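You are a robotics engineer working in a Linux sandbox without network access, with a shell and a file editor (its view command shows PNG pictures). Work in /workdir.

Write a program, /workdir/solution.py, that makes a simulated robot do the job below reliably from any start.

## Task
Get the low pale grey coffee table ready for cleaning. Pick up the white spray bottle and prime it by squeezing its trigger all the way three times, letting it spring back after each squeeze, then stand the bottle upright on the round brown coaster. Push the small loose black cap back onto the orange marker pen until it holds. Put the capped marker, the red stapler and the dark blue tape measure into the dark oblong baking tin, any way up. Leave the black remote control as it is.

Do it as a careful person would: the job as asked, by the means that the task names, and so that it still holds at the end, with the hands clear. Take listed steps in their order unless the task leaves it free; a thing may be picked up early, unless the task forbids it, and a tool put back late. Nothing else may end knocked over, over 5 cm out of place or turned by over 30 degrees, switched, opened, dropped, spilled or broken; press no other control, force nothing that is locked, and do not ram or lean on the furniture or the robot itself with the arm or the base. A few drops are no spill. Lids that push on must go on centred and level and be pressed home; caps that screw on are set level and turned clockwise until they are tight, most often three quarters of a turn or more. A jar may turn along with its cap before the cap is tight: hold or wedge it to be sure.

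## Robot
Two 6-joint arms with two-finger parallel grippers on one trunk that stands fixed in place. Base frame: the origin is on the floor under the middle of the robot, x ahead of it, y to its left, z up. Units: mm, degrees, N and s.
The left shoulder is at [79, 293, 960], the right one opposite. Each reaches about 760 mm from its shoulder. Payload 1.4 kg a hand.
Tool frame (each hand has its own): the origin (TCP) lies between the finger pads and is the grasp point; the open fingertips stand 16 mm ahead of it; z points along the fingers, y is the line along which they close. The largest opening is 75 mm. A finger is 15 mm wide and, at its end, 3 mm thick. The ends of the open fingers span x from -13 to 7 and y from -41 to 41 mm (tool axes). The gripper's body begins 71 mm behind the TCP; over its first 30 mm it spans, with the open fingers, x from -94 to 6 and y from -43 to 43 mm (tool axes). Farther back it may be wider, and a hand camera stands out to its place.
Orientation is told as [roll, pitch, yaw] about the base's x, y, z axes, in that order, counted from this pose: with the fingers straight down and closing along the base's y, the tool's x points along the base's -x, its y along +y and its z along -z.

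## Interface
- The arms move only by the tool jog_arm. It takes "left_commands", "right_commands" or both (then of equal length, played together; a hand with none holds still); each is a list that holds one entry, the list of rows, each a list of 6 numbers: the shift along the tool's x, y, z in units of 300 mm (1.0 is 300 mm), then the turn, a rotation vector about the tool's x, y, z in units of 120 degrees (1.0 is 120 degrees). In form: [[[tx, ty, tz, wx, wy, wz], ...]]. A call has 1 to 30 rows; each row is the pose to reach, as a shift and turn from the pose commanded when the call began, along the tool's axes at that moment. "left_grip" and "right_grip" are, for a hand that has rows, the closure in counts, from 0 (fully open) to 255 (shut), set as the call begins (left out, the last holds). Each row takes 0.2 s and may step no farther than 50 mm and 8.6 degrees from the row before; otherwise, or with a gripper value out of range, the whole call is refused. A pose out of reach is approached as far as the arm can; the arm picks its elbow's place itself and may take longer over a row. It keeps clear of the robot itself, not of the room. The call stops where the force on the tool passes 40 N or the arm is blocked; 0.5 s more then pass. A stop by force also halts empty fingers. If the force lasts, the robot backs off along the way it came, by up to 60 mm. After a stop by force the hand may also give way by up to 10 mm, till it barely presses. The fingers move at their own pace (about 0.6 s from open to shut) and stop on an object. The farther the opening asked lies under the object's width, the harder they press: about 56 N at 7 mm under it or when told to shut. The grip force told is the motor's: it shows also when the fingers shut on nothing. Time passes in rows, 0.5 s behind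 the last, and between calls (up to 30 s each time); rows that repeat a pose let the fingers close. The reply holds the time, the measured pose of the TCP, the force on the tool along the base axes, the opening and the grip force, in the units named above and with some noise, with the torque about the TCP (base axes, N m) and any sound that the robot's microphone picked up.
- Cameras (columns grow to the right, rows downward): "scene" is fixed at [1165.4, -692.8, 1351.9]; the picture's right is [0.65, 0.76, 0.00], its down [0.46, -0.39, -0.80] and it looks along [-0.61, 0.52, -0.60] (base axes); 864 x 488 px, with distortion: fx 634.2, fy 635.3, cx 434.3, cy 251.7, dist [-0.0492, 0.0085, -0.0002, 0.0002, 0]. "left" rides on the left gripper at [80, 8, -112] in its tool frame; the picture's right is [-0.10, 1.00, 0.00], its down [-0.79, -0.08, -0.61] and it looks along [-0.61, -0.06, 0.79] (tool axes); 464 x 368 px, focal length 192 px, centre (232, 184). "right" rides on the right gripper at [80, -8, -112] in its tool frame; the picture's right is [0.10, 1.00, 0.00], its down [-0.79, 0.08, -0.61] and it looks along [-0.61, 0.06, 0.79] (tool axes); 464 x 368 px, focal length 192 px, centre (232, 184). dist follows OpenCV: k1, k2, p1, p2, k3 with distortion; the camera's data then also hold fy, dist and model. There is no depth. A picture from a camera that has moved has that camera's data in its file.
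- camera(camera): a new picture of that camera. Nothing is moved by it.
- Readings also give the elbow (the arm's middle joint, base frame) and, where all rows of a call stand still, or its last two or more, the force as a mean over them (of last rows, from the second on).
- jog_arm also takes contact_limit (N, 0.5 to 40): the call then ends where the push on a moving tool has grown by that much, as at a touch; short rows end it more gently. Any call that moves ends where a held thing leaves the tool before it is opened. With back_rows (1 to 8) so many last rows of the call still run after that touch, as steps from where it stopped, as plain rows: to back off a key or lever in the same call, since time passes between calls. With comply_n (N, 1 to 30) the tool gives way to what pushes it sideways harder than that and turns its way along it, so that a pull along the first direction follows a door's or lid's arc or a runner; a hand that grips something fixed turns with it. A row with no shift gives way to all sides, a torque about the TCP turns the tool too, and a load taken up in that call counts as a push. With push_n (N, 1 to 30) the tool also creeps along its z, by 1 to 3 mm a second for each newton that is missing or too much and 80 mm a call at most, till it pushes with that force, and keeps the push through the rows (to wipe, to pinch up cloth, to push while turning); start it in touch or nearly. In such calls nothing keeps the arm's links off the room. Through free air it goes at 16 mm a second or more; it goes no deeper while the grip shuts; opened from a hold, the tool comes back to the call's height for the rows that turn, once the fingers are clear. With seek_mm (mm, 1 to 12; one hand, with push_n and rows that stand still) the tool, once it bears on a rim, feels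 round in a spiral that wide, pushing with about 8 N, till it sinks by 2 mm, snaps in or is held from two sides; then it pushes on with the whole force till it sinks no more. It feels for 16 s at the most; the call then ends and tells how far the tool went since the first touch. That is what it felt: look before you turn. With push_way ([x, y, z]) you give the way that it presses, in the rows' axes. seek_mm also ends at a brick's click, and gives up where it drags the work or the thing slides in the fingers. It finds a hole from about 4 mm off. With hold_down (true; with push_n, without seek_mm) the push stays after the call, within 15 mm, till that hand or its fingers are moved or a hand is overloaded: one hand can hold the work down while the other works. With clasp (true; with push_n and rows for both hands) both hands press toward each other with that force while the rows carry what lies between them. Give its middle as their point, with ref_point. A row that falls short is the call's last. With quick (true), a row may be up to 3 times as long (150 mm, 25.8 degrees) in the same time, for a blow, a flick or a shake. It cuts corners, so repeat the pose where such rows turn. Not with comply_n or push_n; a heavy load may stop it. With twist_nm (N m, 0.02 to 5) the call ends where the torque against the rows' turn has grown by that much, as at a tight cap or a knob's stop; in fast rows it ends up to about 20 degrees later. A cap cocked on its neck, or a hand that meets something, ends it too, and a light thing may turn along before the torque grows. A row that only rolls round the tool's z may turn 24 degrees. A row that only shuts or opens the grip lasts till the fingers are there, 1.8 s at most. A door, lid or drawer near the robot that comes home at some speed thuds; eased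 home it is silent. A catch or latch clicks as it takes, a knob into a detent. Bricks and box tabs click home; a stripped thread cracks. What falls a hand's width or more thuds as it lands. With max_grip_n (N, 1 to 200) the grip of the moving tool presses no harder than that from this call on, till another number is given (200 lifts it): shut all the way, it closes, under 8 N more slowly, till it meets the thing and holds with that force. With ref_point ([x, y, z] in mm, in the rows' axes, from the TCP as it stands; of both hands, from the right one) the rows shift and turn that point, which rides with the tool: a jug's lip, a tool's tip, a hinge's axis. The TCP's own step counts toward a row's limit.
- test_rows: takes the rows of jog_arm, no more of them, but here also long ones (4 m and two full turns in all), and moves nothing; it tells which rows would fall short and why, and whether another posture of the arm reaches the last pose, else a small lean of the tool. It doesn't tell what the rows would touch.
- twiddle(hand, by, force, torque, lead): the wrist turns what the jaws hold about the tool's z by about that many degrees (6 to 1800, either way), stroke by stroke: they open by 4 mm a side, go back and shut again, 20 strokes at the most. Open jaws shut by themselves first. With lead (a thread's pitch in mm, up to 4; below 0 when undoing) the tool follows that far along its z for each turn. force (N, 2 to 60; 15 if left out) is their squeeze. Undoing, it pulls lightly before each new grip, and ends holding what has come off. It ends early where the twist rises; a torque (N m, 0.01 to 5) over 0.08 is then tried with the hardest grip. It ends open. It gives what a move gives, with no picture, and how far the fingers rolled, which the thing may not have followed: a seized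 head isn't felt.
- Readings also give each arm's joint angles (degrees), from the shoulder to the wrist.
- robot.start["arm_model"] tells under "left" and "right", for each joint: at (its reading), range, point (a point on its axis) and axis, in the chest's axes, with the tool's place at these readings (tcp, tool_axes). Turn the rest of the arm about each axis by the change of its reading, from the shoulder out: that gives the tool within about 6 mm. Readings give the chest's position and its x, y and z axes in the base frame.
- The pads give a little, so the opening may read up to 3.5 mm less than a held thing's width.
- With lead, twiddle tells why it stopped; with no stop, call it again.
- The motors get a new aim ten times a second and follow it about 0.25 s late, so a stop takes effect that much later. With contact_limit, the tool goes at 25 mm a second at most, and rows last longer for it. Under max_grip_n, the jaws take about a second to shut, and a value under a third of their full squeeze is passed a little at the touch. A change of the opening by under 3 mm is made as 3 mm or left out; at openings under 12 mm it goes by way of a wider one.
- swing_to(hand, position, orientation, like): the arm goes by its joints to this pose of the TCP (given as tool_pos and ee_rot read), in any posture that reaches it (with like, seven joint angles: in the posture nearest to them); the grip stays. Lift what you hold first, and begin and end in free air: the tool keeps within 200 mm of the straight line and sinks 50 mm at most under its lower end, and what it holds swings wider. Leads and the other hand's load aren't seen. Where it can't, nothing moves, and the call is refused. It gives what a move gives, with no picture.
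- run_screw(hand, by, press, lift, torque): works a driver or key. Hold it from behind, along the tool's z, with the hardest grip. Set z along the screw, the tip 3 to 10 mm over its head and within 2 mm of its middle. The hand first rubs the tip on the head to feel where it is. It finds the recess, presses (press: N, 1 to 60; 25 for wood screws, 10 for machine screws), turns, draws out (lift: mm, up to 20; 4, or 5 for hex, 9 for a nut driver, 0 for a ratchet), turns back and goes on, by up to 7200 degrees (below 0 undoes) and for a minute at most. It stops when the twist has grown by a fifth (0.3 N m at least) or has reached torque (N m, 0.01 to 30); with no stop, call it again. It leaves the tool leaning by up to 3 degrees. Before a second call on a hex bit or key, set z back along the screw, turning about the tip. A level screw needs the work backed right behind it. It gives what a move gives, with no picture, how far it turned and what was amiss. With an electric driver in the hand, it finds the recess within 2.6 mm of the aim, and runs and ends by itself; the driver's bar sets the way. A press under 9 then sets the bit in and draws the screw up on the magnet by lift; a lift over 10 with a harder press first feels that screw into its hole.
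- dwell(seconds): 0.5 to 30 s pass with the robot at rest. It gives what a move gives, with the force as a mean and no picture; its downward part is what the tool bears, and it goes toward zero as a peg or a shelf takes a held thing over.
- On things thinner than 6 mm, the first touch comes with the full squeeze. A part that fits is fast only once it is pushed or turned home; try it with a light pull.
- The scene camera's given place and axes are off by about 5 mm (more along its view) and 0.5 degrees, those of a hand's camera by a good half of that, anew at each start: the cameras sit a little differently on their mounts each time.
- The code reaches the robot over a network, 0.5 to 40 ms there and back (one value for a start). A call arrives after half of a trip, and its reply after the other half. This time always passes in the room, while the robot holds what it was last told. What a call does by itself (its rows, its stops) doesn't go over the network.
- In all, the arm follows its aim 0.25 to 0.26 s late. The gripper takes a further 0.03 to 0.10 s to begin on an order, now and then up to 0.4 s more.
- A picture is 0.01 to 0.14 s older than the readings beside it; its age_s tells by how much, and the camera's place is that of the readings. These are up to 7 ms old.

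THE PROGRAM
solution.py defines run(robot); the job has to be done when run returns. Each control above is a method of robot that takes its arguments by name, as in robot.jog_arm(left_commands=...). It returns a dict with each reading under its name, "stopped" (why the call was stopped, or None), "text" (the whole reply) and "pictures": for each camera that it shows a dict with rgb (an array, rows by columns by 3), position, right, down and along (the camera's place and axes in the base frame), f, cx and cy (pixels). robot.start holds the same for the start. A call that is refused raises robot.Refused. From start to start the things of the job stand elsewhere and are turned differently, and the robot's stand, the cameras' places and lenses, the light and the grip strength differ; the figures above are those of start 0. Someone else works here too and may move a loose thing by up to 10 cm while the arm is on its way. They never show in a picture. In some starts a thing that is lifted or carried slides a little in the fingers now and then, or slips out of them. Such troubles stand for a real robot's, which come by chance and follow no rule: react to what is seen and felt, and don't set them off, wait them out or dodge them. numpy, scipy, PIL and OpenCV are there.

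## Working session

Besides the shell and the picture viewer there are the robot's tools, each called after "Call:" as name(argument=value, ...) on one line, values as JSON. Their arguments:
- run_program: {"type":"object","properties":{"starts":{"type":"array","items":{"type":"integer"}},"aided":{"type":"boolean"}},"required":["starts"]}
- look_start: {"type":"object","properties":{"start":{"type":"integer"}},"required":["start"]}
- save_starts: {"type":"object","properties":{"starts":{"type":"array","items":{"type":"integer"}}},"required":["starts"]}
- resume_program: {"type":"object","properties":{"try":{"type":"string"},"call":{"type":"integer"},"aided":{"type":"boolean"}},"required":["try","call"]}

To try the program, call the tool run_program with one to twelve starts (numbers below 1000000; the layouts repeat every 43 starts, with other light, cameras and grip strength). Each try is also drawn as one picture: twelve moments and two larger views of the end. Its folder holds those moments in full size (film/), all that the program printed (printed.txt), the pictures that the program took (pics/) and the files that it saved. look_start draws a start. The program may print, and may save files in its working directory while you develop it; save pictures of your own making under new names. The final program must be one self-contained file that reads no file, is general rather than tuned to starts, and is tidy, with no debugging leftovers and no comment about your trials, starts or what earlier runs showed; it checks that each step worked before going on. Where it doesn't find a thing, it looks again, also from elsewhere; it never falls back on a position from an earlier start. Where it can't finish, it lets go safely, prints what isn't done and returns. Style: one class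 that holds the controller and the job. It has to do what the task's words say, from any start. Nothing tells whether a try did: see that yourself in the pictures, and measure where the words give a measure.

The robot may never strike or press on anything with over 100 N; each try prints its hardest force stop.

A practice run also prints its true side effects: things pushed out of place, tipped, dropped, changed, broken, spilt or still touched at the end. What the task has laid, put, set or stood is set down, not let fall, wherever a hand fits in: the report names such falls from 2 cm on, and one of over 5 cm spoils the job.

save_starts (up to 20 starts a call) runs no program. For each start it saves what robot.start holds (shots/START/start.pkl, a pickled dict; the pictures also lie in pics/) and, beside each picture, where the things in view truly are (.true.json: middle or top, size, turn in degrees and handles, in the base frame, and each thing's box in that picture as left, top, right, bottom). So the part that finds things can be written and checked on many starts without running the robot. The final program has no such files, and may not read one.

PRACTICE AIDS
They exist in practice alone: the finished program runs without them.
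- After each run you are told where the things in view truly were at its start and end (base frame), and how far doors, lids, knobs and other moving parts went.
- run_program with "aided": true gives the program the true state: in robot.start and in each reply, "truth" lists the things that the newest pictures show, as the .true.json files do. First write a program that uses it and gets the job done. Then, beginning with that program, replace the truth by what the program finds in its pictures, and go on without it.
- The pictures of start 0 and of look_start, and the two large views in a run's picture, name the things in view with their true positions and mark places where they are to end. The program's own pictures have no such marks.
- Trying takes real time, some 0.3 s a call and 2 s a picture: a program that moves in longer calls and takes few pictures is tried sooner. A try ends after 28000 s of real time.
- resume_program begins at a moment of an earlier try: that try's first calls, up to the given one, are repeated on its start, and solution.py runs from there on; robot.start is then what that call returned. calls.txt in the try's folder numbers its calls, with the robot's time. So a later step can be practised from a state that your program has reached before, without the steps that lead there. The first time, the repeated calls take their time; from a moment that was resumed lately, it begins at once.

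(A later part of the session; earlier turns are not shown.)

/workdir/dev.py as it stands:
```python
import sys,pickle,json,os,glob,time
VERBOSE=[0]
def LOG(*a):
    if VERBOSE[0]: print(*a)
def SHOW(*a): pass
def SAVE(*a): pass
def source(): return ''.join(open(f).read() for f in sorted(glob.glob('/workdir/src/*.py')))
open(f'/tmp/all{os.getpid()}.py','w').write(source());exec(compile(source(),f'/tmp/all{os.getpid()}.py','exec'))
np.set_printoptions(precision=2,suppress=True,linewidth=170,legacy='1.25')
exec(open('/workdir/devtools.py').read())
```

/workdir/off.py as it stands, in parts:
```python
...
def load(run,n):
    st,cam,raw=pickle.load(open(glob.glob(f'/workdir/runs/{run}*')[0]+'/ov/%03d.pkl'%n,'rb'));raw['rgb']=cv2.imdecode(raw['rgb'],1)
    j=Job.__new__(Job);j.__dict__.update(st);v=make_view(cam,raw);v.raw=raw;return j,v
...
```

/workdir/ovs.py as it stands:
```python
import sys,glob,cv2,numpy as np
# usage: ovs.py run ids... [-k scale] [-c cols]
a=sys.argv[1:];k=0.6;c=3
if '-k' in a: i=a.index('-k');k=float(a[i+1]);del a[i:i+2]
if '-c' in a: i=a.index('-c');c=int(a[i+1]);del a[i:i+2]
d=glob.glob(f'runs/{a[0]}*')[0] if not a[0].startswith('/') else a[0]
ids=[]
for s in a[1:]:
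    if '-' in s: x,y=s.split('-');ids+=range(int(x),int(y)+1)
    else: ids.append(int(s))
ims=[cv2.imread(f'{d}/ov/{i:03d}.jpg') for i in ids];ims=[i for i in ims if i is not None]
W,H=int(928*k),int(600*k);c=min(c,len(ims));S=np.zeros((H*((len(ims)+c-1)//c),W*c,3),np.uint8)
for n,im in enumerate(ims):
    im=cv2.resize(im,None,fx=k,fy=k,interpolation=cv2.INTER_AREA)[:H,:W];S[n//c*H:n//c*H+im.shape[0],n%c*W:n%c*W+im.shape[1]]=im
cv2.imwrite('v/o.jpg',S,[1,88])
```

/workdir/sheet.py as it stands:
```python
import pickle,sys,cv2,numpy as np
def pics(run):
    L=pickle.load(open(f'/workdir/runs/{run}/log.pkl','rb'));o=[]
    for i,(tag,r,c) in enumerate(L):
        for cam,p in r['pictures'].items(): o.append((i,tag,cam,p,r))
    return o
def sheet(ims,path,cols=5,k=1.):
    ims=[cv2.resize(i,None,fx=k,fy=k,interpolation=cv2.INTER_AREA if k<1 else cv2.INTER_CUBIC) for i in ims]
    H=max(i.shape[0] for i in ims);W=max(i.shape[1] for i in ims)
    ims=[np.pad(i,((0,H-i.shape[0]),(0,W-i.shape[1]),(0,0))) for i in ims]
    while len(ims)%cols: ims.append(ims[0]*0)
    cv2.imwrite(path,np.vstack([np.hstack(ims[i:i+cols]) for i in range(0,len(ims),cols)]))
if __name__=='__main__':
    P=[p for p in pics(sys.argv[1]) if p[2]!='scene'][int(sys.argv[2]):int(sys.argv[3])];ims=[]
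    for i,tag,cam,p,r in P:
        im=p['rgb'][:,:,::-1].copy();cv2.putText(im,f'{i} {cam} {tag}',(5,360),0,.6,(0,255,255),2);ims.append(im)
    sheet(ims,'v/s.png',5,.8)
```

View /workdir/runs/059_start908/film.png

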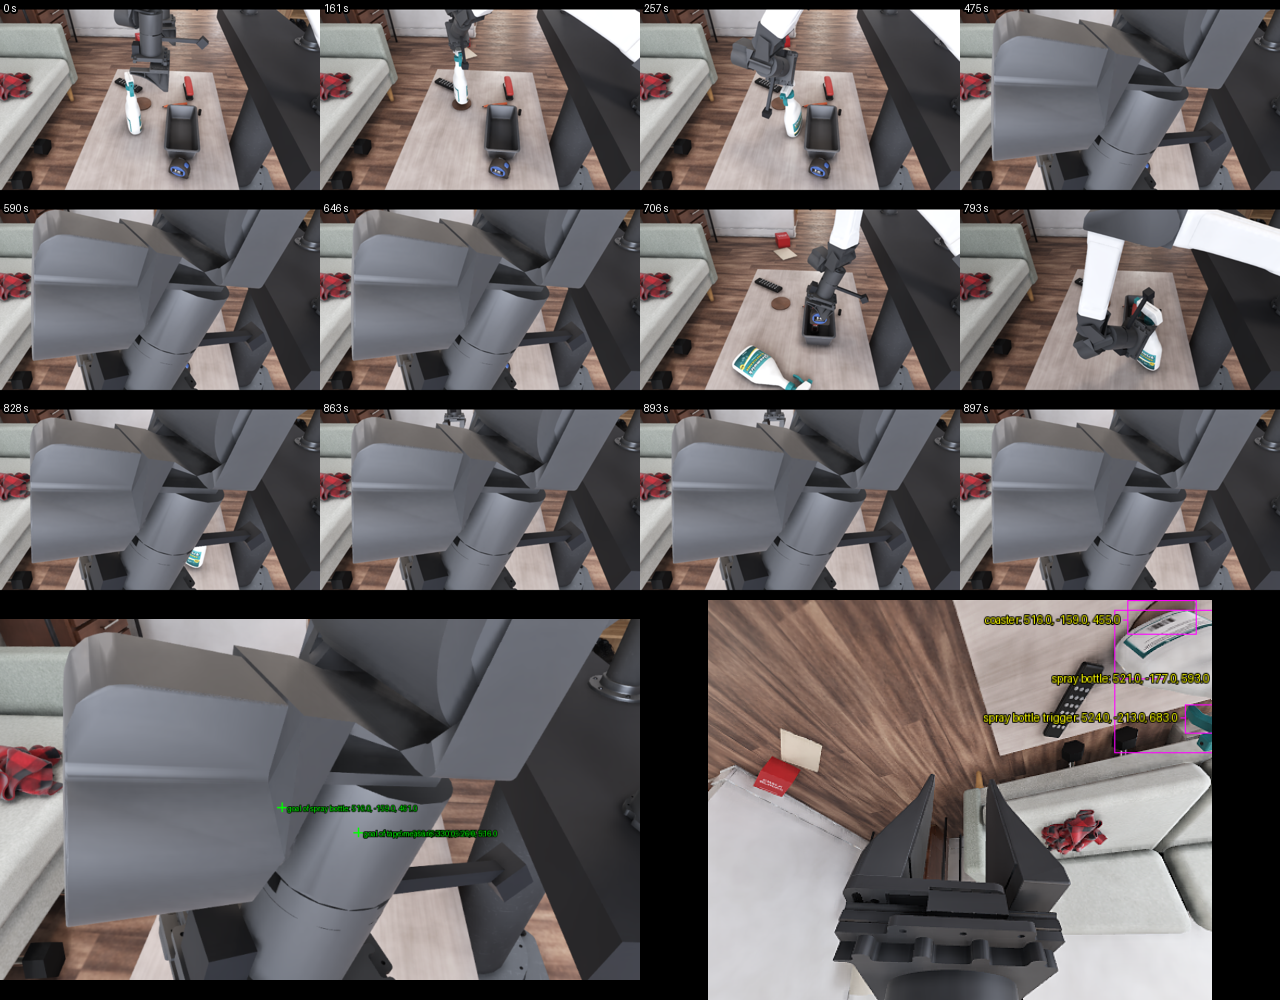

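```bash
cd /workdir && awk '$1>=120 && $1<=227' runs/059_start908/log.txt | grep -v "None" | grep "bottle\|coaster\|PIC\|glide\|pivot" | cut -c1-150 | head -150
```

```text
 123.6 glide right 2.8 0.5
 123.6 CHECKPOINT standbottle call 99
 127.6 match scene coaster (0.0, 0.52, 0.0)
 127.6 match scene bottle (0.07, 0.92, 0.2)
 127.6 match scene coaster (0.0, 0.52, 0.0)
 127.6 match scene bottle (0.07, 0.92, 0.2)
 127.6 match left bottle (0.92, 0.82, 0.9)
 127.6 PIC 61 scene
 127.6 PIC 62 left
 132.5 match scene coaster (0.04, 0.69, 0.1)
 132.5 match scene bottle (0.09, 0.26, 0.4)
 132.5 match scene coaster (0.04, 0.69, 0.1)
 132.5 match scene bottle (0.09, 0.26, 0.4)
 132.5 seek scene coaster 0.01 (array([568.,   8., 452.]), 0)
 132.5 match left bottle (0.95, 0.87, 2.6)
 132.5 PIC 63 scene
 132.5 PIC 64 left
 132.5 match scene coaster (0.04, 0.7, 0.2)
 132.5 match scene bottle (0.0, 0.23, 0.0)
 132.5 match scene coaster (0.04, 0.71, 0.1)
 132.5 match scene bottle (0.0, 0.23, 0.0)
 132.5 PIC 65 scene
 132.5 TROUBLE the coaster has moved [('stand_bottle', 2068), ('lay', 1826)]
 132.5 match scene coaster (0.04, 0.71, 0.1)
 132.5 match scene bottle (0.0, 0.23, 0.0)
 132.5 match scene coaster (0.05, 0.7, 0.0)
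 132.5 match scene bottle (0.0, 0.23, 0.0)
 132.5 PIC 66 scene
 135.6 match scene coaster (0.05, 0.7, 0.0)
 135.6 match scene bottle (0.0, 0.23, 0.0)
 135.6 match scene coaster (0.06, 0.7, 0.0)
 135.6 match scene bottle (0.0, 0.23, 0.0)
 135.6 seek scene coaster 0.34 (array([ 161., -572.,  452.]), 0)
 135.6 PIC 67 scene
 141.6 match right coaster (1.0, 0.87, 0.5)
 141.6 match right bottle (0.87, 0.28, 3.6)
 141.6 match right bottle (0.83, 0.28, 2.9)
 141.6 PIC 68 right
 143.9 match scene coaster (0.11, 0.21, 0.0)
 143.9 match scene bottle (0.04, 0.74, 0.3)
 143.9 match scene coaster (0.11, 0.21, 0.0)
 143.9 match scene bottle (0.04, 0.74, 0.4)
 143.9 PIC 69 scene
 147.7 match right coaster (1.0, 0.86, 0.5)
 147.7 match right bottle (0.85, 0.28, 4.1)
 147.7 match right bottle (0.86, 0.28, 3.6)
 147.7 PIC 70 right
 151.1 match right coaster (1.0, 1.0, 0.4)
 151.1 match right bottle (0.17, 0.14, 0.3)
 151.1 match right bottle (0.48, 0.17, 1.7)
 151.1 PIC 71 right
 154.5 match right coaster (1.0, 1.0, 0.7)
 154.5 match right bottle (0.96, 0.43, 2.4)
 154.5 PIC 72 right
 157.5 match scene coaster (0.14, 0.17, 0.0)
 157.5 match scene bottle (0.08, 0.71, 0.0)
 157.5 match scene coaster (0.14, 0.17, 0.0)
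 157.5 match scene bottle (0.08, 0.71, 0.0)
 157.5 match left coaster (1.0, 0.1, 1.2)
 157.5 match left bottle (0.92, 0.87, 0.1)
 157.5 match left coaster (1.0, 0.1, 0.3)
 157.5 PIC 73 scene
 157.5 PIC 74 left
 160.5 match scene coaster (0.06, 0.71, 0.0)
 160.5 match scene bottle (0.0, 0.25, 0.0)
 160.5 match scene coaster (0.06, 0.71, 0.0)
 160.5 match scene bottle (0.0, 0.25, 0.0)
 160.5 match left bottle (1.0, 0.87, 0.0)
 160.5 PIC 75 scene
 160.5 PIC 76 left
 160.5 match scene coaster (0.06, 0.71, 0.0)
 160.5 match scene bottle (0.0, 0.25, 0.0)
 160.5 match scene coaster (0.06, 0.71, 0.0)
 160.5 match scene bottle (0.0, 0.25, 0.0)
 160.5 PIC 77 scene
 160.5 TROUBLE the coaster has moved [('stand_bottle', 2068), ('lay', 1826)]
 160.5 match scene coaster (0.06, 0.71, 0.0)
 160.5 match scene bottle (0.0, 0.25, 0.0)
 160.5 match scene coaster (0.06, 0.71, 0.0)
 160.5 match scene bottle (0.0, 0.25, 0.0)
 160.5 PIC 78 scene
 163.6 match scene coaster (0.06, 0.7, 0.0)
 163.6 match scene bottle (0.0, 0.25, 0.0)
 163.6 match scene coaster (0.05, 0.7, 0.0)
 163.6 match scene bottle (0.0, 0.25, 0.0)
 163.6 seek scene coaster 0.28 (array([ 283., -238.,  452.]), 0)
 163.6 PIC 79 scene
 169.7 match right coaster (1.0, 0.89, 0.6)
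 169.7 match right bottle (0.8, 0.28, 1.9)
 169.7 match right bottle (0.8, 0.28, 1.5)
 169.7 PIC 80 right
 172.1 match scene coaster (0.09, 0.26, 0.0)
 172.1 match scene bottle (0.0, 0.69, 0.0)
 172.1 match scene coaster (0.09, 0.26, 0.0)
 172.1 match scene bottle (0.0, 0.69, 0.0)
 172.1 match left coaster (1.0, 0.12, 0.6)
 172.1 match left bottle (0.95, 0.87, 0.0)
 172.1 match left coaster (1.0, 0.11, 0.4)
 172.1 PIC 81 scene
 172.1 PIC 82 left
 175.3 match scene coaster (0.06, 0.7, 0.0)
 175.3 match scene bottle (0.0, 0.25, 0.0)
 175.3 match scene coaster (0.06, 0.7, 0.0)
 175.3 match scene bottle (0.1, 0.25, 0.0)
 175.3 match left bottle (0.94, 0.92, 2.6)
 175.3 PIC 83 scene
 175.3 PIC 84 left
 175.3 match scene coaster (0.03, 0.68, 0.0)
 175.3 match scene bottle (0.0, 0.26, 0.0)
 175.3 match scene coaster (0.03, 0.68, 0.0)
 175.3 match scene bottle (0.0, 0.26, 0.0)
 175.3 PIC 85 scene
 175.3 TROUBLE the coaster has moved [('stand_bottle', 2068), ('lay', 1826)]
 175.3 match scene coaster (0.02, 0.68, 0.0)
 175.3 match scene bottle (0.0, 0.26, 0.0)
 175.3 match scene coaster (0.04, 0.68, 0.0)
 175.3 match scene bottle (0.0, 0.26, 0.0)
 175.3 seek scene coaster 0.18 (array([ 351., -164.,  452.]), 2)
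 175.3 PIC 86 scene
 178.4 match scene coaster (0.01, 0.67, 0.0)
 178.4 match scene bottle (0.0, 0.26, 0.0)
 178.4 match scene coaster (0.03, 0.68, 0.0)
 178.4 match scene bottle (0.0, 0.26, 0.0)
 178.4 seek scene coaster 0.18 (array([ 351., -165.,  452.]), 3)
 178.4 seek scene coaster 0.19 (array([ 265., -415.,  452.]), 0)
 178.4 PIC 87 scene
 194.3 match right coaster (1.0, 0.9, 0.3)
 194.3 PIC 88 right
 196.5 match left bottle (0.6, 0.9, 2.7)
 196.5 PIC 89 scene
 196.5 PIC 90 left
 205.0 match scene coaster (0.04, 0.69, 0.0)
 205.0 match scene bottle (1.0, 0.84, 9.4)
 205.0 match scene coaster (0.04, 0.8, 0.0)
 205.0 seek scene coaster 0.82 (array([ 502., -195.,  452.]), 1)
 205.0 match scene coaster (0.84, 0.69, 0.1)
 205.0 match left bottle (0.33, 0.8, 0.7)
 205.0 PIC 91 scene
 205.0 PIC 92 left
 205.0 TROUBLE the coaster has moved [('stand_bottle', 2068), ('lay', 1826)]
 205.0 match scene coaster (0.85, 0.69, 0.1)
 205.0 match scene bottle (1.0, 0.99, 0.2)
 205.0 PIC 93 scene
 205.0 relay bottle 0.69
 212.4 match scene coaster (0.86, 0.22, 0.3)
 212.4 match scene bottle (1.0, 0.96, 7.5)
 212.4 match scene coaster (1.0, 0.12, 0.2)
 212.4 match left bottle (0.21, 0.82, 0.4)
 212.4 match left bottle (0.16, 0.85, 0.2)
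 212.4 PIC 94 scene
```

```bash
cd /workdir && cat src/h_bottle*
```

```text
    # The bottle: one hand holds its head, the other pinches trigger and collar.

    def on_coaster(self, hand, grip, most):
        """The cost and the pose of standing the bottle on the coaster."""
        poses = self.pose("coaster") @ shift(z=6) @ YAWS
        return self.lays(hand, grip, "bottle", 0, poses, most, "coaster")

    def raising(self, hand, grip, most):
        """The cost and the arm's path of raising the fallen bottle by its neck. The foot
        slides on the table, which bears most of the weight, and may swing round."""
        pose, obstacles = self.pose("bottle"), most and self.obstacles("bottle", "coaster", *SIDE)
        ahead, lifts = unit(pose[:3, 2] * [1, 1, 0]), np.linspace(0, 90, 19)
        foot, load = shift(*pose[:2, 3], TABLE), self.solids("bottle", inverse(grip.pose))
        options = []
        for drag, swing in itertools.product((60, 120, 180), range(-180, 181, 20)):
            poses = foot @ turn(Z, swing * ramp(lifts, 25, 90)) @ turn(np.cross(ahead, Z), lifts)
            poses[:, :3, 3] += np.outer(lifts / 90, drag * ahead)
            poses[:, 2, 3] += 12 * ramp(lifts, 70, 90)
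            path = self.readings_for(hand, poses @ inverse(foot) @ pose @ grip.pose)
            options.append((3 * strain(hand, path).mean() + abs(swing) / 90 + drag / 200, path))

        def judge(path):
            room = min(self.room(hand, path[i], grip.width, obstacles, load if i > 8 else (), 16)
                       for i in range(3, 19, 3))
            return 0 if room > 3 else np.inf

        return cheapest(options, judge, most, 1)[:2]

    def right_bottle(self):
        """Finds the bottle and the coaster, and raises the bottle if it has fallen over."""
        self.locate("bottle", "coaster")
        if self.things["bottle"].holder or not way_of_resting("bottle", self.pose("bottle")):
            return
        cost, hand, grip = self.best_take("bottle", lambda *way: self.raising(*way)[0])
        LOG('raise', round(cost,2))  #DEV
        if cost == np.inf:
            self.clear_beside("bottle")
            raise RuntimeError("the fallen bottle is hard to get at")
        self.park(OTHER[hand])
        self.grasp("bottle", hand, grip)
        cost, path = self.raising(hand, self.hold(hand), 40)
        if cost == np.inf or self.drive(hand, path, 8):
            self.release(hand)
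            raise self.mishap(hand, "the bottle can't be raised")
        self.arms[hand].rest = 0
        self.check_load(hand)

    def squeezer(self):
        """A function that finds, for a hand and its grip, the best way to work the trigger:
        the cost, the bottle's pose, and the other hand's pose in the bottle's axes."""
        obstacles, here = self.obstacles("bottle", *SIDE), self.pose("bottle")[:3, 3]
        places = box(range(330, 640, 30), range(-210, 211, 30), TABLE + np.array([30, 60, 105]))
        places = [place for place in places
                  if gap([solid(None, ring(0, 56) + place, ring(270, 56) + place)], obstacles) > 25]
        poses = np.concatenate([shift(*place) @ YAWS for place in places] * len(PINCHES))
        pinches = np.repeat(PINCHES, len(poses) // len(PINCHES), axis=0)
        costs = np.linalg.norm((poses[:, :3, 3] - here) * [1, 1, 3], axis=1) / 300
        costs += self.outlying(poses[:, :2, 3]) / 40
        costs = {hand: costs + self.reach(OTHER[hand], poses @ pinches) for hand in SIDE}

        def best(hand, grip, most):
            def judge(pose, pinch):
                other, joints = OTHER[hand], self.readings_for(hand, pose @ grip.pose)
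                leeway = min(self.leeway({hand: joints, other: self.readings_for(other, near)})
                             for near in (pose @ pinch, pose @ pinch @ shift(z=-STAND_OFF)))
                if leeway < 8:
                    return np.inf
                holder = arm_shape(self.links(hand, joints), grip.width)
                pincher = arm_shape(self.links(other, self.readings_for(other, pose @ pinch)), 75)
                elbow_room = min(gap(holder[:2], pincher), gap(pincher[:2], holder))
                return (2 * ramp(leeway, 28, 8) + 2 * ramp(elbow_room, 55, 15)
                        + self.crowding(hand, pose @ grip.pose, grip.width, obstacles)
                        + self.crowding(other, pose @ pinch, 75, obstacles + holder))

            some = np.flatnonzero(costs[hand] < np.inf)
            sums = costs[hand][some] + self.reach(hand, poses[some] @ grip.pose)
            options = [(sums[i], poses[some[i]], pinches[some[i]])
                       for i in np.argsort(sums)[:1 + 8 * most]]
            return cheapest(options, judge, 8 * most, most // 5 + 1)

        return best

    def squeeze(self, hand, pinch, force):
        """Pinches the trigger once and lets it spring back; returns whether it went all the way."""
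        self.loosen("bottle")
        self.confirm(hand, "bottle")
        self.glide(hand, self.pose("bottle") @ pinch, 8, 2)
        self.heard = ""
        self.set_grip(hand, 0, force)
        self.wait(0.8)
        home = "click" in self.heard or SQUEEZED - 7 < self.opening(hand) < SQUEEZED
        LOG('squeezed', self.opening(hand), home)  #DEV
        self.squeezes += home
        self.set_grip(hand, 75)
        self.wait(0.8)
        return home

    def prime_bottle(self):
        if self.squeezes >= 3:
            return
        self.right_bottle()
        squeezer = self.squeezer()
        hand = self.fetch("bottle", lambda hand, grip, most: np.inf if grip.pose[2, 3] < 235 else (
            squeezer(hand, grip, most)[0] / 2 + min(self.on_coaster(hand, grip, most)[0], 5)))
        other, (cost, pose, pinch) = OTHER[hand], self.squeezer()(hand, self.hold(hand), 80)
        LOG('squeeze plan', round(cost,2), pose is not None and pose[:3,3])  #DEV
        if cost == np.inf:
            raise RuntimeError("no place to work the trigger")
        self.park(other)
        self.set_grip(other, 75)
        self.move(hand, pose @ self.hold(hand).pose)
        self.check_load(hand)
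        self.glide(hand, pose @ self.hold(hand).pose, 10, 5)
        self.move(other, self.pose("bottle") @ pinch @ shift(z=-STAND_OFF))
        self.confirm(other, "bottle")
        self.glide(other, self.pose("bottle") @ pinch @ shift(z=-35), 8, 2)
        while self.squeezes < 3:
            if not (self.squeeze(other, pinch, PINCH_FORCE) or self.squeeze(other, pinch, 200)):
                raise self.mishap(other, "the trigger doesn't go all the way")
        self.glide(other, self.tool(other) @ shift(z=-STAND_OFF), 12)

    def bottle_stands(self, within):
        """Whether the bottle stands free, upright and so near to the middle of the coaster."""
        pose = inverse(self.pose("coaster")) @ self.pose("bottle")
        upright = not self.things["bottle"].holder and pose[2, 2] > 0.99
        return upright and np.linalg.norm(pose[:2, 3]) < within

    def stand_bottle(self, within=CENTRED):
        astray = "the bottle isn't on the middle of the coaster"
        if self.troubles.count(astray) > 2:
            within = ON_COASTER
        self.right_bottle()
        if not self.bottle_stands(within):
            hand = self.fetch("bottle", lambda *way: self.on_coaster(*way)[0])
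            self.park(OTHER[hand])
            self.check_load(hand)
            cost, pose = self.on_coaster(hand, self.hold(hand), 60)
            if cost == np.inf:
                raise RuntimeError("the coaster is out of reach")
            self.lay(hand, inverse(self.pose("coaster")) @ pose, "coaster")
            self.confirm(hand, "bottle")
        if not self.bottle_stands(within):
            raise RuntimeError(astray)
```

```bash
cd /workdir && python ovs.py 059_start908 61 63 64 90 91 92 94 95 -k 0.75 -c 3
```

```text
(no output)
```

View /workdir/v/o.jpg

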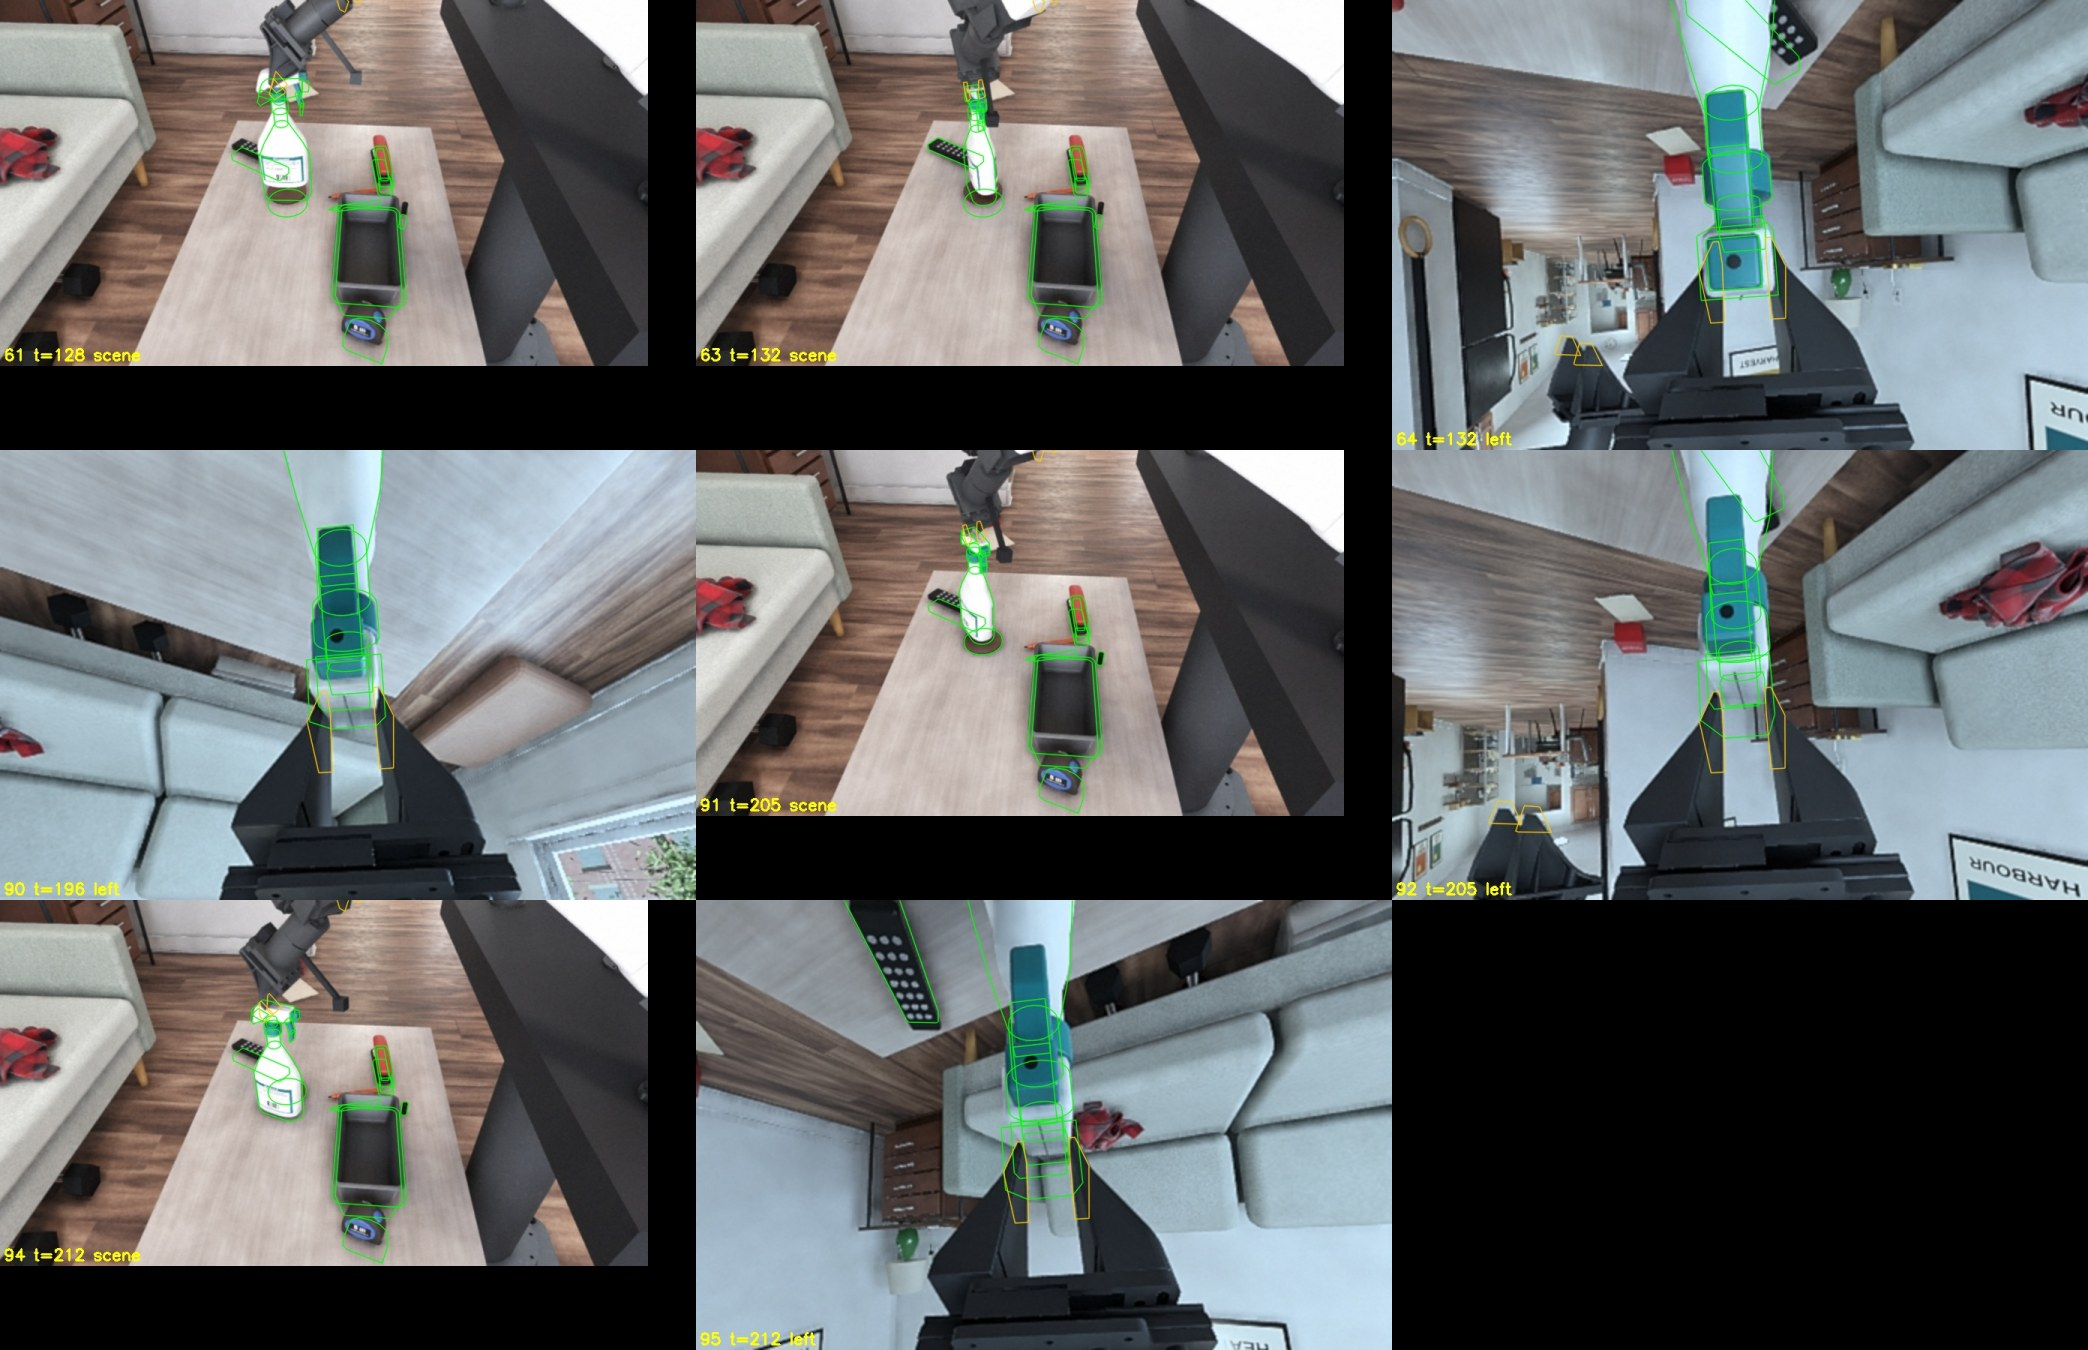

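```bash
cd /workdir && grep "scene\|outcome" runs/059_start908/log.txt | awk '$1<120' | grep -v None | cut -c1-120 | head -70; grep -n "def parked" -A8 src/*; grep -n "def fit_shape" -A75 src/d_vision*; python ovs.py 059_start908 1 10 19 28 37 -k 0.75 -c 3
```

```text
  11.5 PIC 1 scene
  35.0 outcome 56 8
  11.5 PIC 10 scene
  35.0 outcome 56 8
  11.5 PIC 19 scene
  35.0 outcome 49 8
  11.5 PIC 28 scene
  35.0 outcome 47 8
  11.5 PIC 45 scene
  35.0 outcome 49 8
  69.9 match scene tin (0.58, 1.0, 5.1)
  69.9 match scene stapler (0.54, 1.0, 1.0)
  69.9 match scene pen (0.0, 0.32, 0.0)
  69.9 match scene tape (0.16, 0.88, 0.4)
  69.9 match scene cap (0.0, 0.84, 0.0)
  69.9 match scene stapler (0.54, 1.0, 1.0)
  69.9 match scene pen (0.0, 0.32, 0.0)
  69.9 match scene tape (0.16, 0.88, 0.4)
  69.9 match scene cap (0.0, 0.84, 0.0)
  69.9 seek scene tape 0.63 (array([314., 184., 452.]), 161)
  69.9 seek scene cap 0.97 (array([ 213., -135.,  468.]), 1)
  69.9 match scene cap (1.0, 0.88, 0.0)
  69.9 PIC 47 scene
  71.9 match scene tin (0.62, 0.88, 0.3)
  71.9 match scene stapler (0.52, 1.0, 2.0)
  71.9 match scene pen (0.0, 0.38, 0.0)
  71.9 match scene tape (0.15, 0.91, 0.4)
  71.9 match scene cap (1.0, 0.87, 0.0)
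  71.9 match scene stapler (0.55, 1.0, 2.0)
  71.9 match scene pen (0.0, 0.38, 0.0)
  71.9 match scene tape (0.15, 0.91, 0.4)
  71.9 seek scene tape 0.63 (array([314., 184., 452.]), 161)
  71.9 PIC 49 scene
  86.9 match scene tin (0.61, 0.89, 0.1)
  86.9 match scene coaster (0.0, 0.5, 0.0)
  86.9 match scene bottle (0.22, 0.87, 0.7)
  86.9 match scene stapler (0.54, 1.0, 2.8)
  86.9 match scene pen (0.0, 0.35, 0.0)
  86.9 match scene tape (0.14, 0.92, 0.3)
  86.9 match scene remote (0.26, 0.56, 0.3)
  86.9 match scene cap (1.0, 0.87, 0.0)
  86.9 match scene coaster (0.0, 0.5, 0.0)
  86.9 match scene bottle (0.22, 0.87, 0.7)
  86.9 match scene stapler (0.54, 1.0, 2.8)
  86.9 match scene pen (0.0, 0.35, 0.0)
  86.9 match scene tape (0.13, 0.92, 0.3)
  86.9 match scene remote (0.29, 0.56, 0.3)
  86.9 seek scene tape 0.63 (array([316., 187., 452.]), -30)
  86.9 PIC 51 scene
  93.8 match scene tin (0.62, 0.89, 0.1)
  93.8 match scene coaster (0.0, 0.52, 0.0)
  93.8 match scene bottle (0.0, 0.45, 0.0)
  93.8 match scene stapler (0.54, 1.0, 4.1)
  93.8 match scene pen (0.0, 0.34, 0.0)
  93.8 match scene tape (0.12, 0.93, 0.5)
  93.8 match scene remote (0.25, 0.51, 0.7)
  93.8 match scene cap (0.08, 0.5, 0.1)
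  93.8 match scene coaster (0.0, 0.52, 0.0)
  93.8 match scene bottle (0.0, 0.45, 0.0)
  93.8 match scene stapler (0.54, 1.0, 4.1)
  93.8 match scene pen (0.0, 0.34, 0.0)
  93.8 match scene tape (0.12, 0.93, 0.5)
  93.8 match scene remote (0.25, 0.51, 0.7)
  93.8 match scene cap (0.08, 0.5, 0.1)
  93.8 PIC 54 scene
  98.8 match scene tin (0.62, 0.84, 0.0)
  98.8 match scene coaster (0.0, 0.53, 0.0)
  98.8 match scene stapler (0.56, 1.0, 4.8)
  98.8 match scene pen (0.0, 0.36, 0.0)
  98.8 match scene tape (0.08, 0.96, 0.1)
src/b_arm.py:73:def parked(hand):
src/b_arm.py-74-    """The joints of an arm that waits, high up and out at its side."""
src/b_arm.py-75-    return np.array([30 * SIDE[hand], 20, 115, 25, 0, 0])
src/b_arm.py-76-
src/b_arm.py-77-
src/b_arm.py-78-def travel(a, b):
src/b_arm.py-79-    """Roughly how far the hand goes between two sets of joint angles."""
src/b_arm.py-80-    return np.linalg.norm((a - b) * [7, 8, 6, 4, 3, 1.5], axis=-1)
src/b_arm.py-81-
143:def fit_shape(view, shape, expected, spread, clear, name=None):
144-    """Fits a shape to a picture, from a pose with the given covariance.
145-
146-    The picture's own evidence on the twist is returned as an information
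147-    matrix (weight) and vector (pull). None if too little of the thing shows,
148-    or if it is too small for how roughly its place is known.
149-    """
150-    rim = outline(view, shape, expected)
151-    if len(rim.points) < 12:
152-        return None
153-    rates = pixel_rates(view, rim, expected)
154-    radius = 2 + 2.5 * np.sqrt((rates @ spread * rates).sum(axis=1).max())
155-    if radius > 14 * rim.depths.max():
156-        return None
157-    moved = rim.normals @ best_shift(view, rim, clear, radius, hopeful=True)[0]
158-    twist = spread @ np.linalg.solve(np.eye(6) + rates.T @ rates @ spread / 50,
159-                                     rates.T @ moved / 50)
160-    shape, roughness = EDGES.get(name, shape), ROUGHNESS.get(name, 0.4)
161-    slop = np.diag(np.r_[[0.3] * 3, [roughness] * 3] ** 2)
162-    for reach in np.maximum(rim.depths.max() * np.array([1.6, 1.2, 0.8, 0.5, 0]), 2).round():
163-        seen = expected @ from_twist(twist)
164-        rim = outline(view, shape, seen)
165-        usable = look_up(view, clear[None], 0, rim.pixels)
166-        if usable.sum() < 8:
167-            return None
168-        shown = usable.mean() * min(rim.share / 0.38, 1) ** 2
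169-        rim = Outline(*(field[usable] for field in rim[:-1]), rim.share)
170-        offsets, plain = find_edges(view, rim, reach)
171-        rates = np.c_[pixel_rates(view, rim, seen), np.ones(len(plain))]
172-        wanted, misses = offsets + rates[:, :6] @ twist, offsets
173-        scale = 0.5 + roughness * view.focal[0] / seen[2, 3]
174-        for scale in np.maximum(scale, np.multiply(reach, (0.7, 0.5, 0.35))):
175-            weights = plain / (1 + (misses / scale) ** 2) ** 2 / scale**2
176-            both = rates.T * weights @ np.c_[rates, wanted]
177-            # The seventh unknown is how much blur widens the whole outline.
178-            both = both[:6] - np.outer(both[:6, 6], both[6]) / (both[6, 6] + 1 / 0.25**2)
179-            both = np.linalg.solve(np.eye(6) + both[:, :6] @ slop, both)
180-            weight, pull = both[:, :6], both[:, 7]
181-            loose = np.linalg.solve(np.eye(6) + weight @ spread, pull)
182-            twist = spread @ loose
183-            misses = wanted - rates[:, :6] @ (twist + slop @ loose)
184-    quality = np.mean(plain * (abs(misses) < 1.3 * scale))
185-    return Fit(twist, weight, pull, quality, shown, loose @ twist)
186-
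187-
188-def is_sound(fit, least_shown=0.3):
189-    """Whether a fit can be trusted; the less of a thing shows, the better it has to be."""
190-    return bool(fit and fit.shown >= least_shown and fit.quality > 0.8 - 0.25 * fit.shown
191-                and fit.surprise < 20)
192-
193-
194-def clear_of(view, covers):
195-    """The pixels outside the parts (in the camera's axes), each widened by its margin."""
196-    hidden = np.ones(view.size[::-1], np.uint8)
197-    hidden[3:-3, 3:-3] = 0
198-    for part, margin in covers:
199-        front, behind = part.points[part.points[:, 2] > 15], part.points[part.points[:, 2] <= 15]
200-        if len(front):
201-            share = (front[:, None, 2:] - 15) / (front[:, None, 2:] - behind[:, 2:])
202-            cuts = (front[:, None] + share * (behind - front[:, None])).reshape(-1, 3)
203-            hull = cv2.convexHull(np.rint(project(view, np.vstack([front, cuts]))).astype(np.int32))
204-            width = 2 * (1.5 + margin * view.focal[0] / max(part.centre[2], 100))
205-            cv2.fillConvexPoly(hidden, hull, 1)
206-            cv2.polylines(hidden, [hull], True, 1, int(width))
207-    return hidden == 0
208-
209-
210-def blobs(view, eye, part, clear, near, within):
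211-    """The likeliest places (x, y) of a part: blobs of its colour and size, at its height."""
212-    cell = 4
213-    grid = np.stack(np.meshgrid(np.arange(100, 840, cell), np.arange(-720, 720, cell),
214-                                [part.centre[2]]), axis=-1)[:, :, 0]
215-    seen = carry(inverse(eye), grid)
216-    pixels = np.clip(project(view, seen), -10, 2000)
217-    usable = sample(clear.astype(np.float32), pixels) * (seen[..., 2] > 40).astype(np.float32)
218-    colour = sample(view.maps[COLOURS.index(part.colour)], pixels)
```

View /workdir/v/o.jpg

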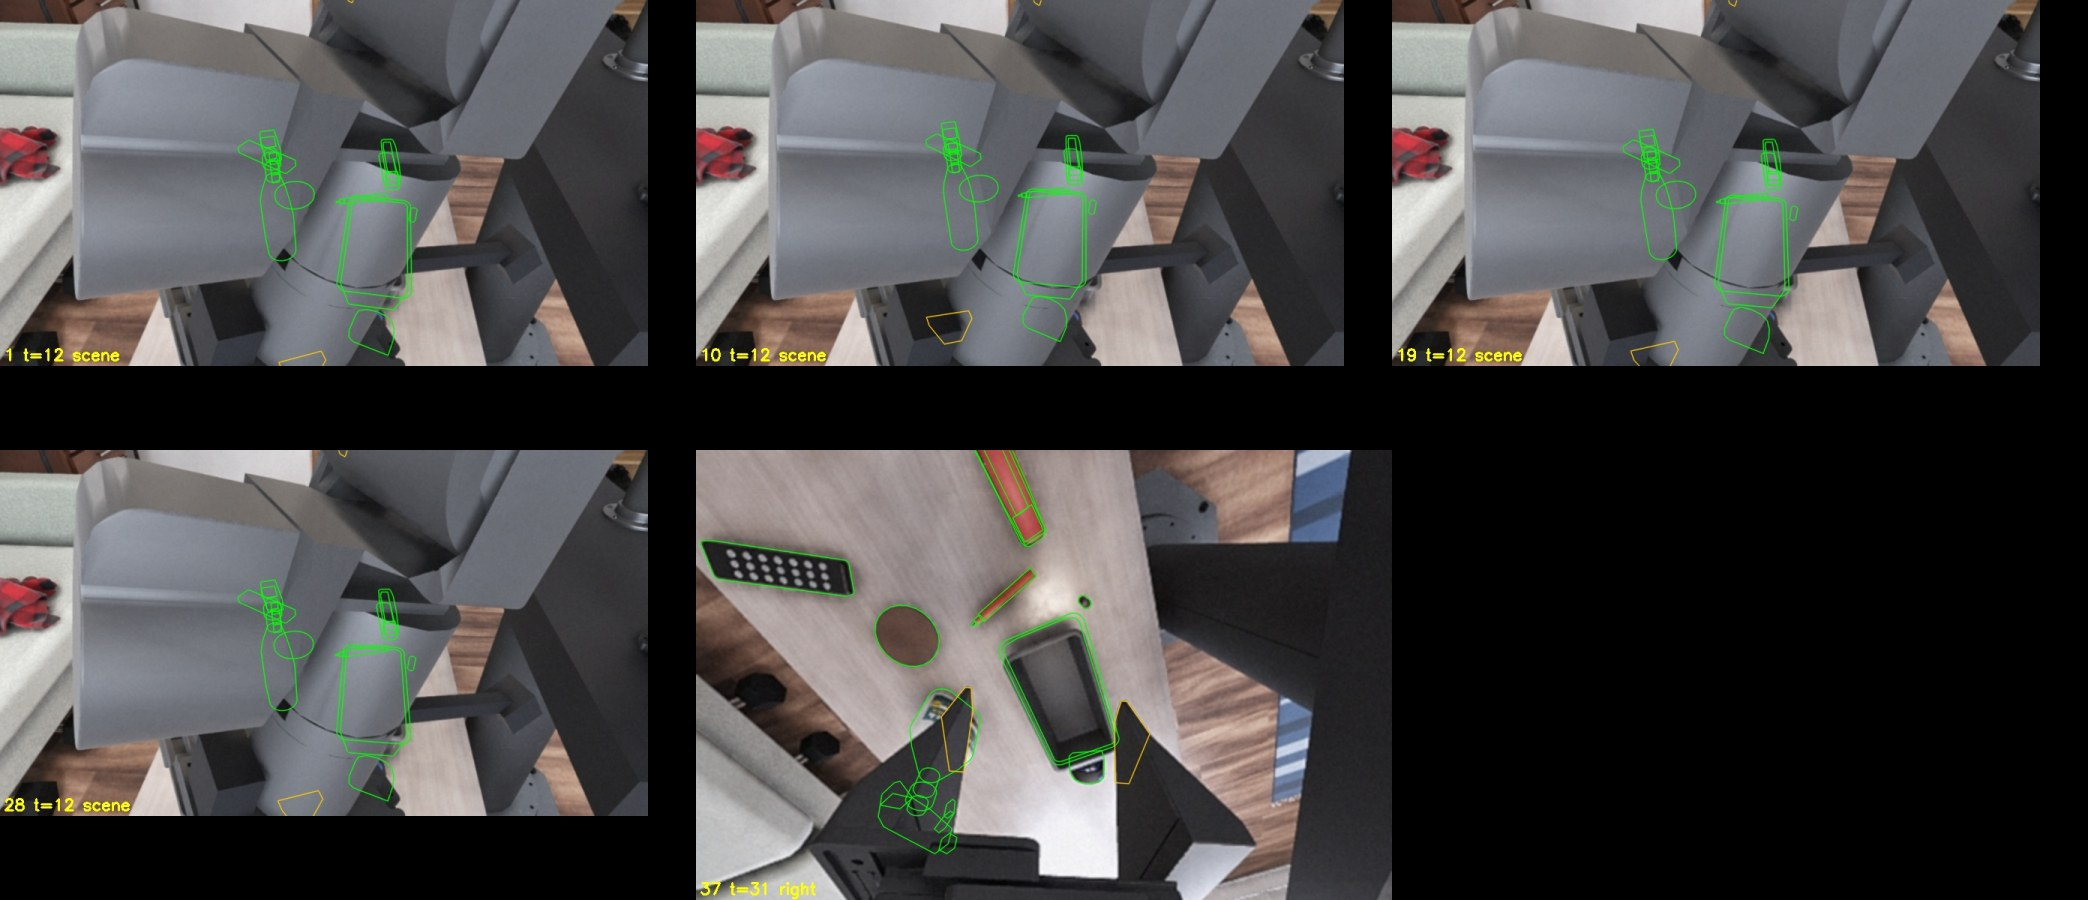

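```bash
cd /workdir && sed -n 1,80p src/b_arm*; grep -n "parked(" src/*; cat > t_park.py <<'E'
from off import *
import json
D={}
for d in sorted(glob.glob('runs/0[2345]*_start*')):
    n=int(d.split('start')[-1]);fs=sorted(glob.glob(d+'/pics/*scene.json'))
    if fs: D[n]=json.load(open(fs[0]))
for d in glob.glob('shots/*'):
    fs=[f for f in sorted(glob.glob(d+'/pics/*scene.json'))]
    if fs: D[int(d.split('/')[1])]=json.load(open(fs[0]))
pickle.dump(D,open('v/cams.pkl','wb'))
print(len(D))
for L in range(43):
    print(L,[tuple(int(x) for x in np.round(D[n]['position'],-1)) for n in sorted(D) if n%43==L])
E
timeout 200 python t_park.py
```

```text
# The arms. Joints: base yaw, shoulder, elbow and wrist pitch, wrist yaw, roll.

SIDE = {"left": 1, "right": -1}
OTHER = {"left": "right", "right": "left"}
LINKS = [((0, 0, 0), 2), ((20, 0, 0), 1), ((0, 0, 264), 1),
         ((-60, 0, 245), 1), ((0, 0, 74), 0), ((0, 0, 0), 2)]
WRIST_TO_TCP = np.array([44, 0, 166.3])
LOWEST = np.array([-110, -84, 23, -85, -83, -115])
HIGHEST = np.array([110, 119, 165, 85, 83, 115])
STIFFNESS = np.array([80, 80, 80, 10, 10, 10]) * 1000 * RAD  # N mm a degree
MOST_SAG = np.array([1, 4, 4, 12, 8, 3])
FINGERS_DOWN = turn(Y, 180)


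def arm_base(hand):
    return np.array([60, 300 * SIDE[hand], 960.0])


def farness(pose):
    """How far a place on the table is from the nearer arm."""
    return min(np.linalg.norm((pose[:3, 3] - arm_base(hand))[:2]) for hand in SIDE)


def link_poses(hand, joints):
    """The poses of the six links, and last of the tool, for one or many postures."""
    poses = [shift(*arm_base(hand))]
    for (offset, axis), angle in zip(LINKS, joints.T):
        poses.append(poses[-1] @ shift(*offset) @ turn((X, Y, Z)[axis], angle))
    return poses[1:] + [poses[-1] @ shift(*WRIST_TO_TCP)]


def tool_at(hand, joints):
    return link_poses(hand, joints)[-1]


def joints_for(hand, tool):
    """The elbow-up joint angles for one or many tool poses; NaN where it is too far."""
    x, y, z = (tool[..., :3, 3] - tool[..., :3, :3] @ WRIST_TO_TCP - arm_base(hand)).T
    yaw = np.arctan2(y, x)
    ahead = np.cos(yaw) * tool[..., 0, :3].T + np.sin(yaw) * tool[..., 1, :3].T
    aside = np.cos(yaw) * tool[..., 1, :3].T - np.sin(yaw) * tool[..., 0, :3].T
    pitch = np.arctan2(ahead[2], tool[..., 2, 2])
    out, up = np.hypot(x, y) - 20 - 74 * np.sin(pitch), z - 74 * np.cos(pitch)
    upper, fore = 264, np.hypot(60, 245)
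    cosine = (out**2 + up**2 - upper**2 - fore**2) / (2 * upper * fore)
    bend = np.arccos(np.where(abs(cosine) > 1, np.nan, cosine))
    shoulder = np.arctan2(out, up) - np.arctan2(fore * np.sin(bend), upper + fore * cosine)
    elbow = bend + np.arctan2(60, 245)
    return wrap(np.array([yaw, shoulder, elbow, pitch - shoulder - elbow,
                          np.arcsin(np.clip(-aside[2], -1, 1)),
                          np.arctan2(aside[0], aside[1])]).T / RAD)


def yielding(links, point, force):
    """How many degrees the soft joints give under a force at a point."""
    torques = [np.sum(np.cross(point - link[..., :3, 3], force) * link[..., :3, axis], axis=-1)
               for link, (_, axis) in zip(links, LINKS)]
    return np.array(torques).T / STIFFNESS


def friction(links):
    """How many degrees the joints trail their command; the more, the farther the arm is out."""
    out = np.linalg.norm((links[5] - links[0])[:2, 3]) / 400
    growth = np.array([0, 0.47, 0.37, 0.36, 0, 0])
    return np.maximum([0.14, 0.27, -0.14, -0.2, 0.27, 0.2] + out * growth, 0.05)


def aimed(point, yaw, tilt, roll=0):
    """A tool pose whose fingers are raised by a tilt from straight down toward a yaw."""
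    return shift(*point) @ turn(Z, yaw) @ turn(Y, 180 - tilt) @ turn(Z, roll)


def parked(hand):
    """The joints of an arm that waits, high up and out at its side."""
    return np.array([30 * SIDE[hand], 20, 115, 25, 0, 0])


def travel(a, b):
    """Roughly how far the hand goes between two sets of joint angles."""
    return np.linalg.norm((a - b) * [7, 8, 6, 4, 3, 1.5], axis=-1)
src/b_arm.py:73:def parked(hand):
src/f_motion.py:192:        for centre in [start, goal, (start + goal) / 2, parked(hand)] * 9:
src/f_motion.py:235:        if travel(self.joints(hand), parked(hand)) > 60:
src/f_motion.py:236:            self.move(hand, parked(hand))
src/f_motion.py:265:        return self.move(hand, joints if cost < np.inf else parked(hand))
127
0 [(1170, -690, 1350), (850, -330, 1340), (350, -780, 1140), (890, -480, 1230)]
1 [(1060, -330, 1080), (1480, -450, 1760), (1120, -120, 1110), (1040, -290, 1150)]
2 [(760, -400, 1200), (520, -440, 1290), (990, -360, 1530), (1010, -520, 1440)]
3 [(850, -330, 1380), (960, -980, 1270), (1020, -400, 1200)]
4 [(150, -580, 1100), (710, -510, 1160), (860, -500, 1050), (200, -590, 1100)]
5 [(770, 290, 1180), (920, -50, 1130), (360, 590, 1120)]
6 [(1090, -280, 1150), (1080, -310, 1150), (180, -790, 1580), (1470, 20, 1330)]
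7 [(930, -270, 1310), (180, -730, 1140), (570, -700, 1180)]
8 [(860, -440, 1220), (750, -420, 1310), (240, 690, 1130)]
9 [(220, -680, 1150), (810, -500, 1220), (150, -970, 1340), (880, -320, 1300)]
10 [(500, -750, 1110), (1040, 130, 1210), (900, -490, 1170), (880, -510, 1170)]
11 [(1300, -390, 1210), (170, 600, 1150), (1220, -110, 1410), (620, -800, 1510)]
12 [(1020, -160, 1280), (1450, 20, 1340), (1120, -770, 1290), (990, -390, 1190)]
13 [(860, 60, 1390), (960, 150, 1290), (1290, 220, 1440), (930, 500, 1090)]
14 [(-120, -1110, 1290), (-20, -920, 1580), (1180, 120, 1200)]
15 [(690, -370, 1280), (140, -620, 1130), (30, -970, 1200)]
16 [(1080, 40, 1260), (750, -400, 1330)]
17 [(1110, -70, 1160), (950, -270, 1280)]
18 [(1030, -260, 1160), (790, -280, 1340)]
19 [(1060, -30, 1220), (840, -320, 1360)]
20 [(90, 690, 1180), (830, -760, 1180)]
21 [(240, -560, 1270), (460, -730, 1080)]
22 [(130, -950, 1390), (720, -490, 1290)]
23 [(1040, 760, 1240), (390, -770, 1070)]
24 [(1100, -190, 1230), (830, -650, 1280)]
25 [(1010, -850, 1450), (1040, -180, 1250)]
26 [(980, -600, 1090), (650, -1020, 1490), (1000, 110, 1120), (550, -910, 1100)]
27 [(960, 300, 1090), (890, -480, 1040)]
28 [(860, -780, 1100), (1240, -160, 1420)]
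29 [(280, -880, 1290), (950, 600, 1240)]
30 [(980, -170, 1220), (1030, 10, 1190), (310, -990, 1310)]
31 [(1080, 230, 1160), (1000, -190, 1090), (700, -180, 1360)]
32 [(1000, 0, 1250), (1070, 360, 1080), (1110, 240, 1080), (1730, 300, 1510), (950, 340, 1240), (940, 120, 1310)]
33 [(1060, -160, 1160), (1030, -40, 1200), (1100, -370, 1120)]
34 [(980, -250, 1090), (1210, 370, 1330), (1140, -440, 1370)]
35 [(870, -490, 1150), (890, -490, 1130), (1020, -110, 1200)]
36 [(1240, -640, 1440), (1070, -420, 1170), (1380, -310, 1410)]
37 [(340, -630, 1310), (590, 640, 1460), (380, -770, 1130)]
38 [(1040, 640, 1360), (170, -590, 1210), (840, -600, 1040)]
39 [(820, 610, 1260), (950, 600, 1120), (910, -490, 1610)]
40 [(930, -420, 1130), (420, -930, 1430), (370, -700, 1160)]
41 [(420, 630, 1160), (1070, -50, 1040), (990, -290, 1080)]
42 []
```

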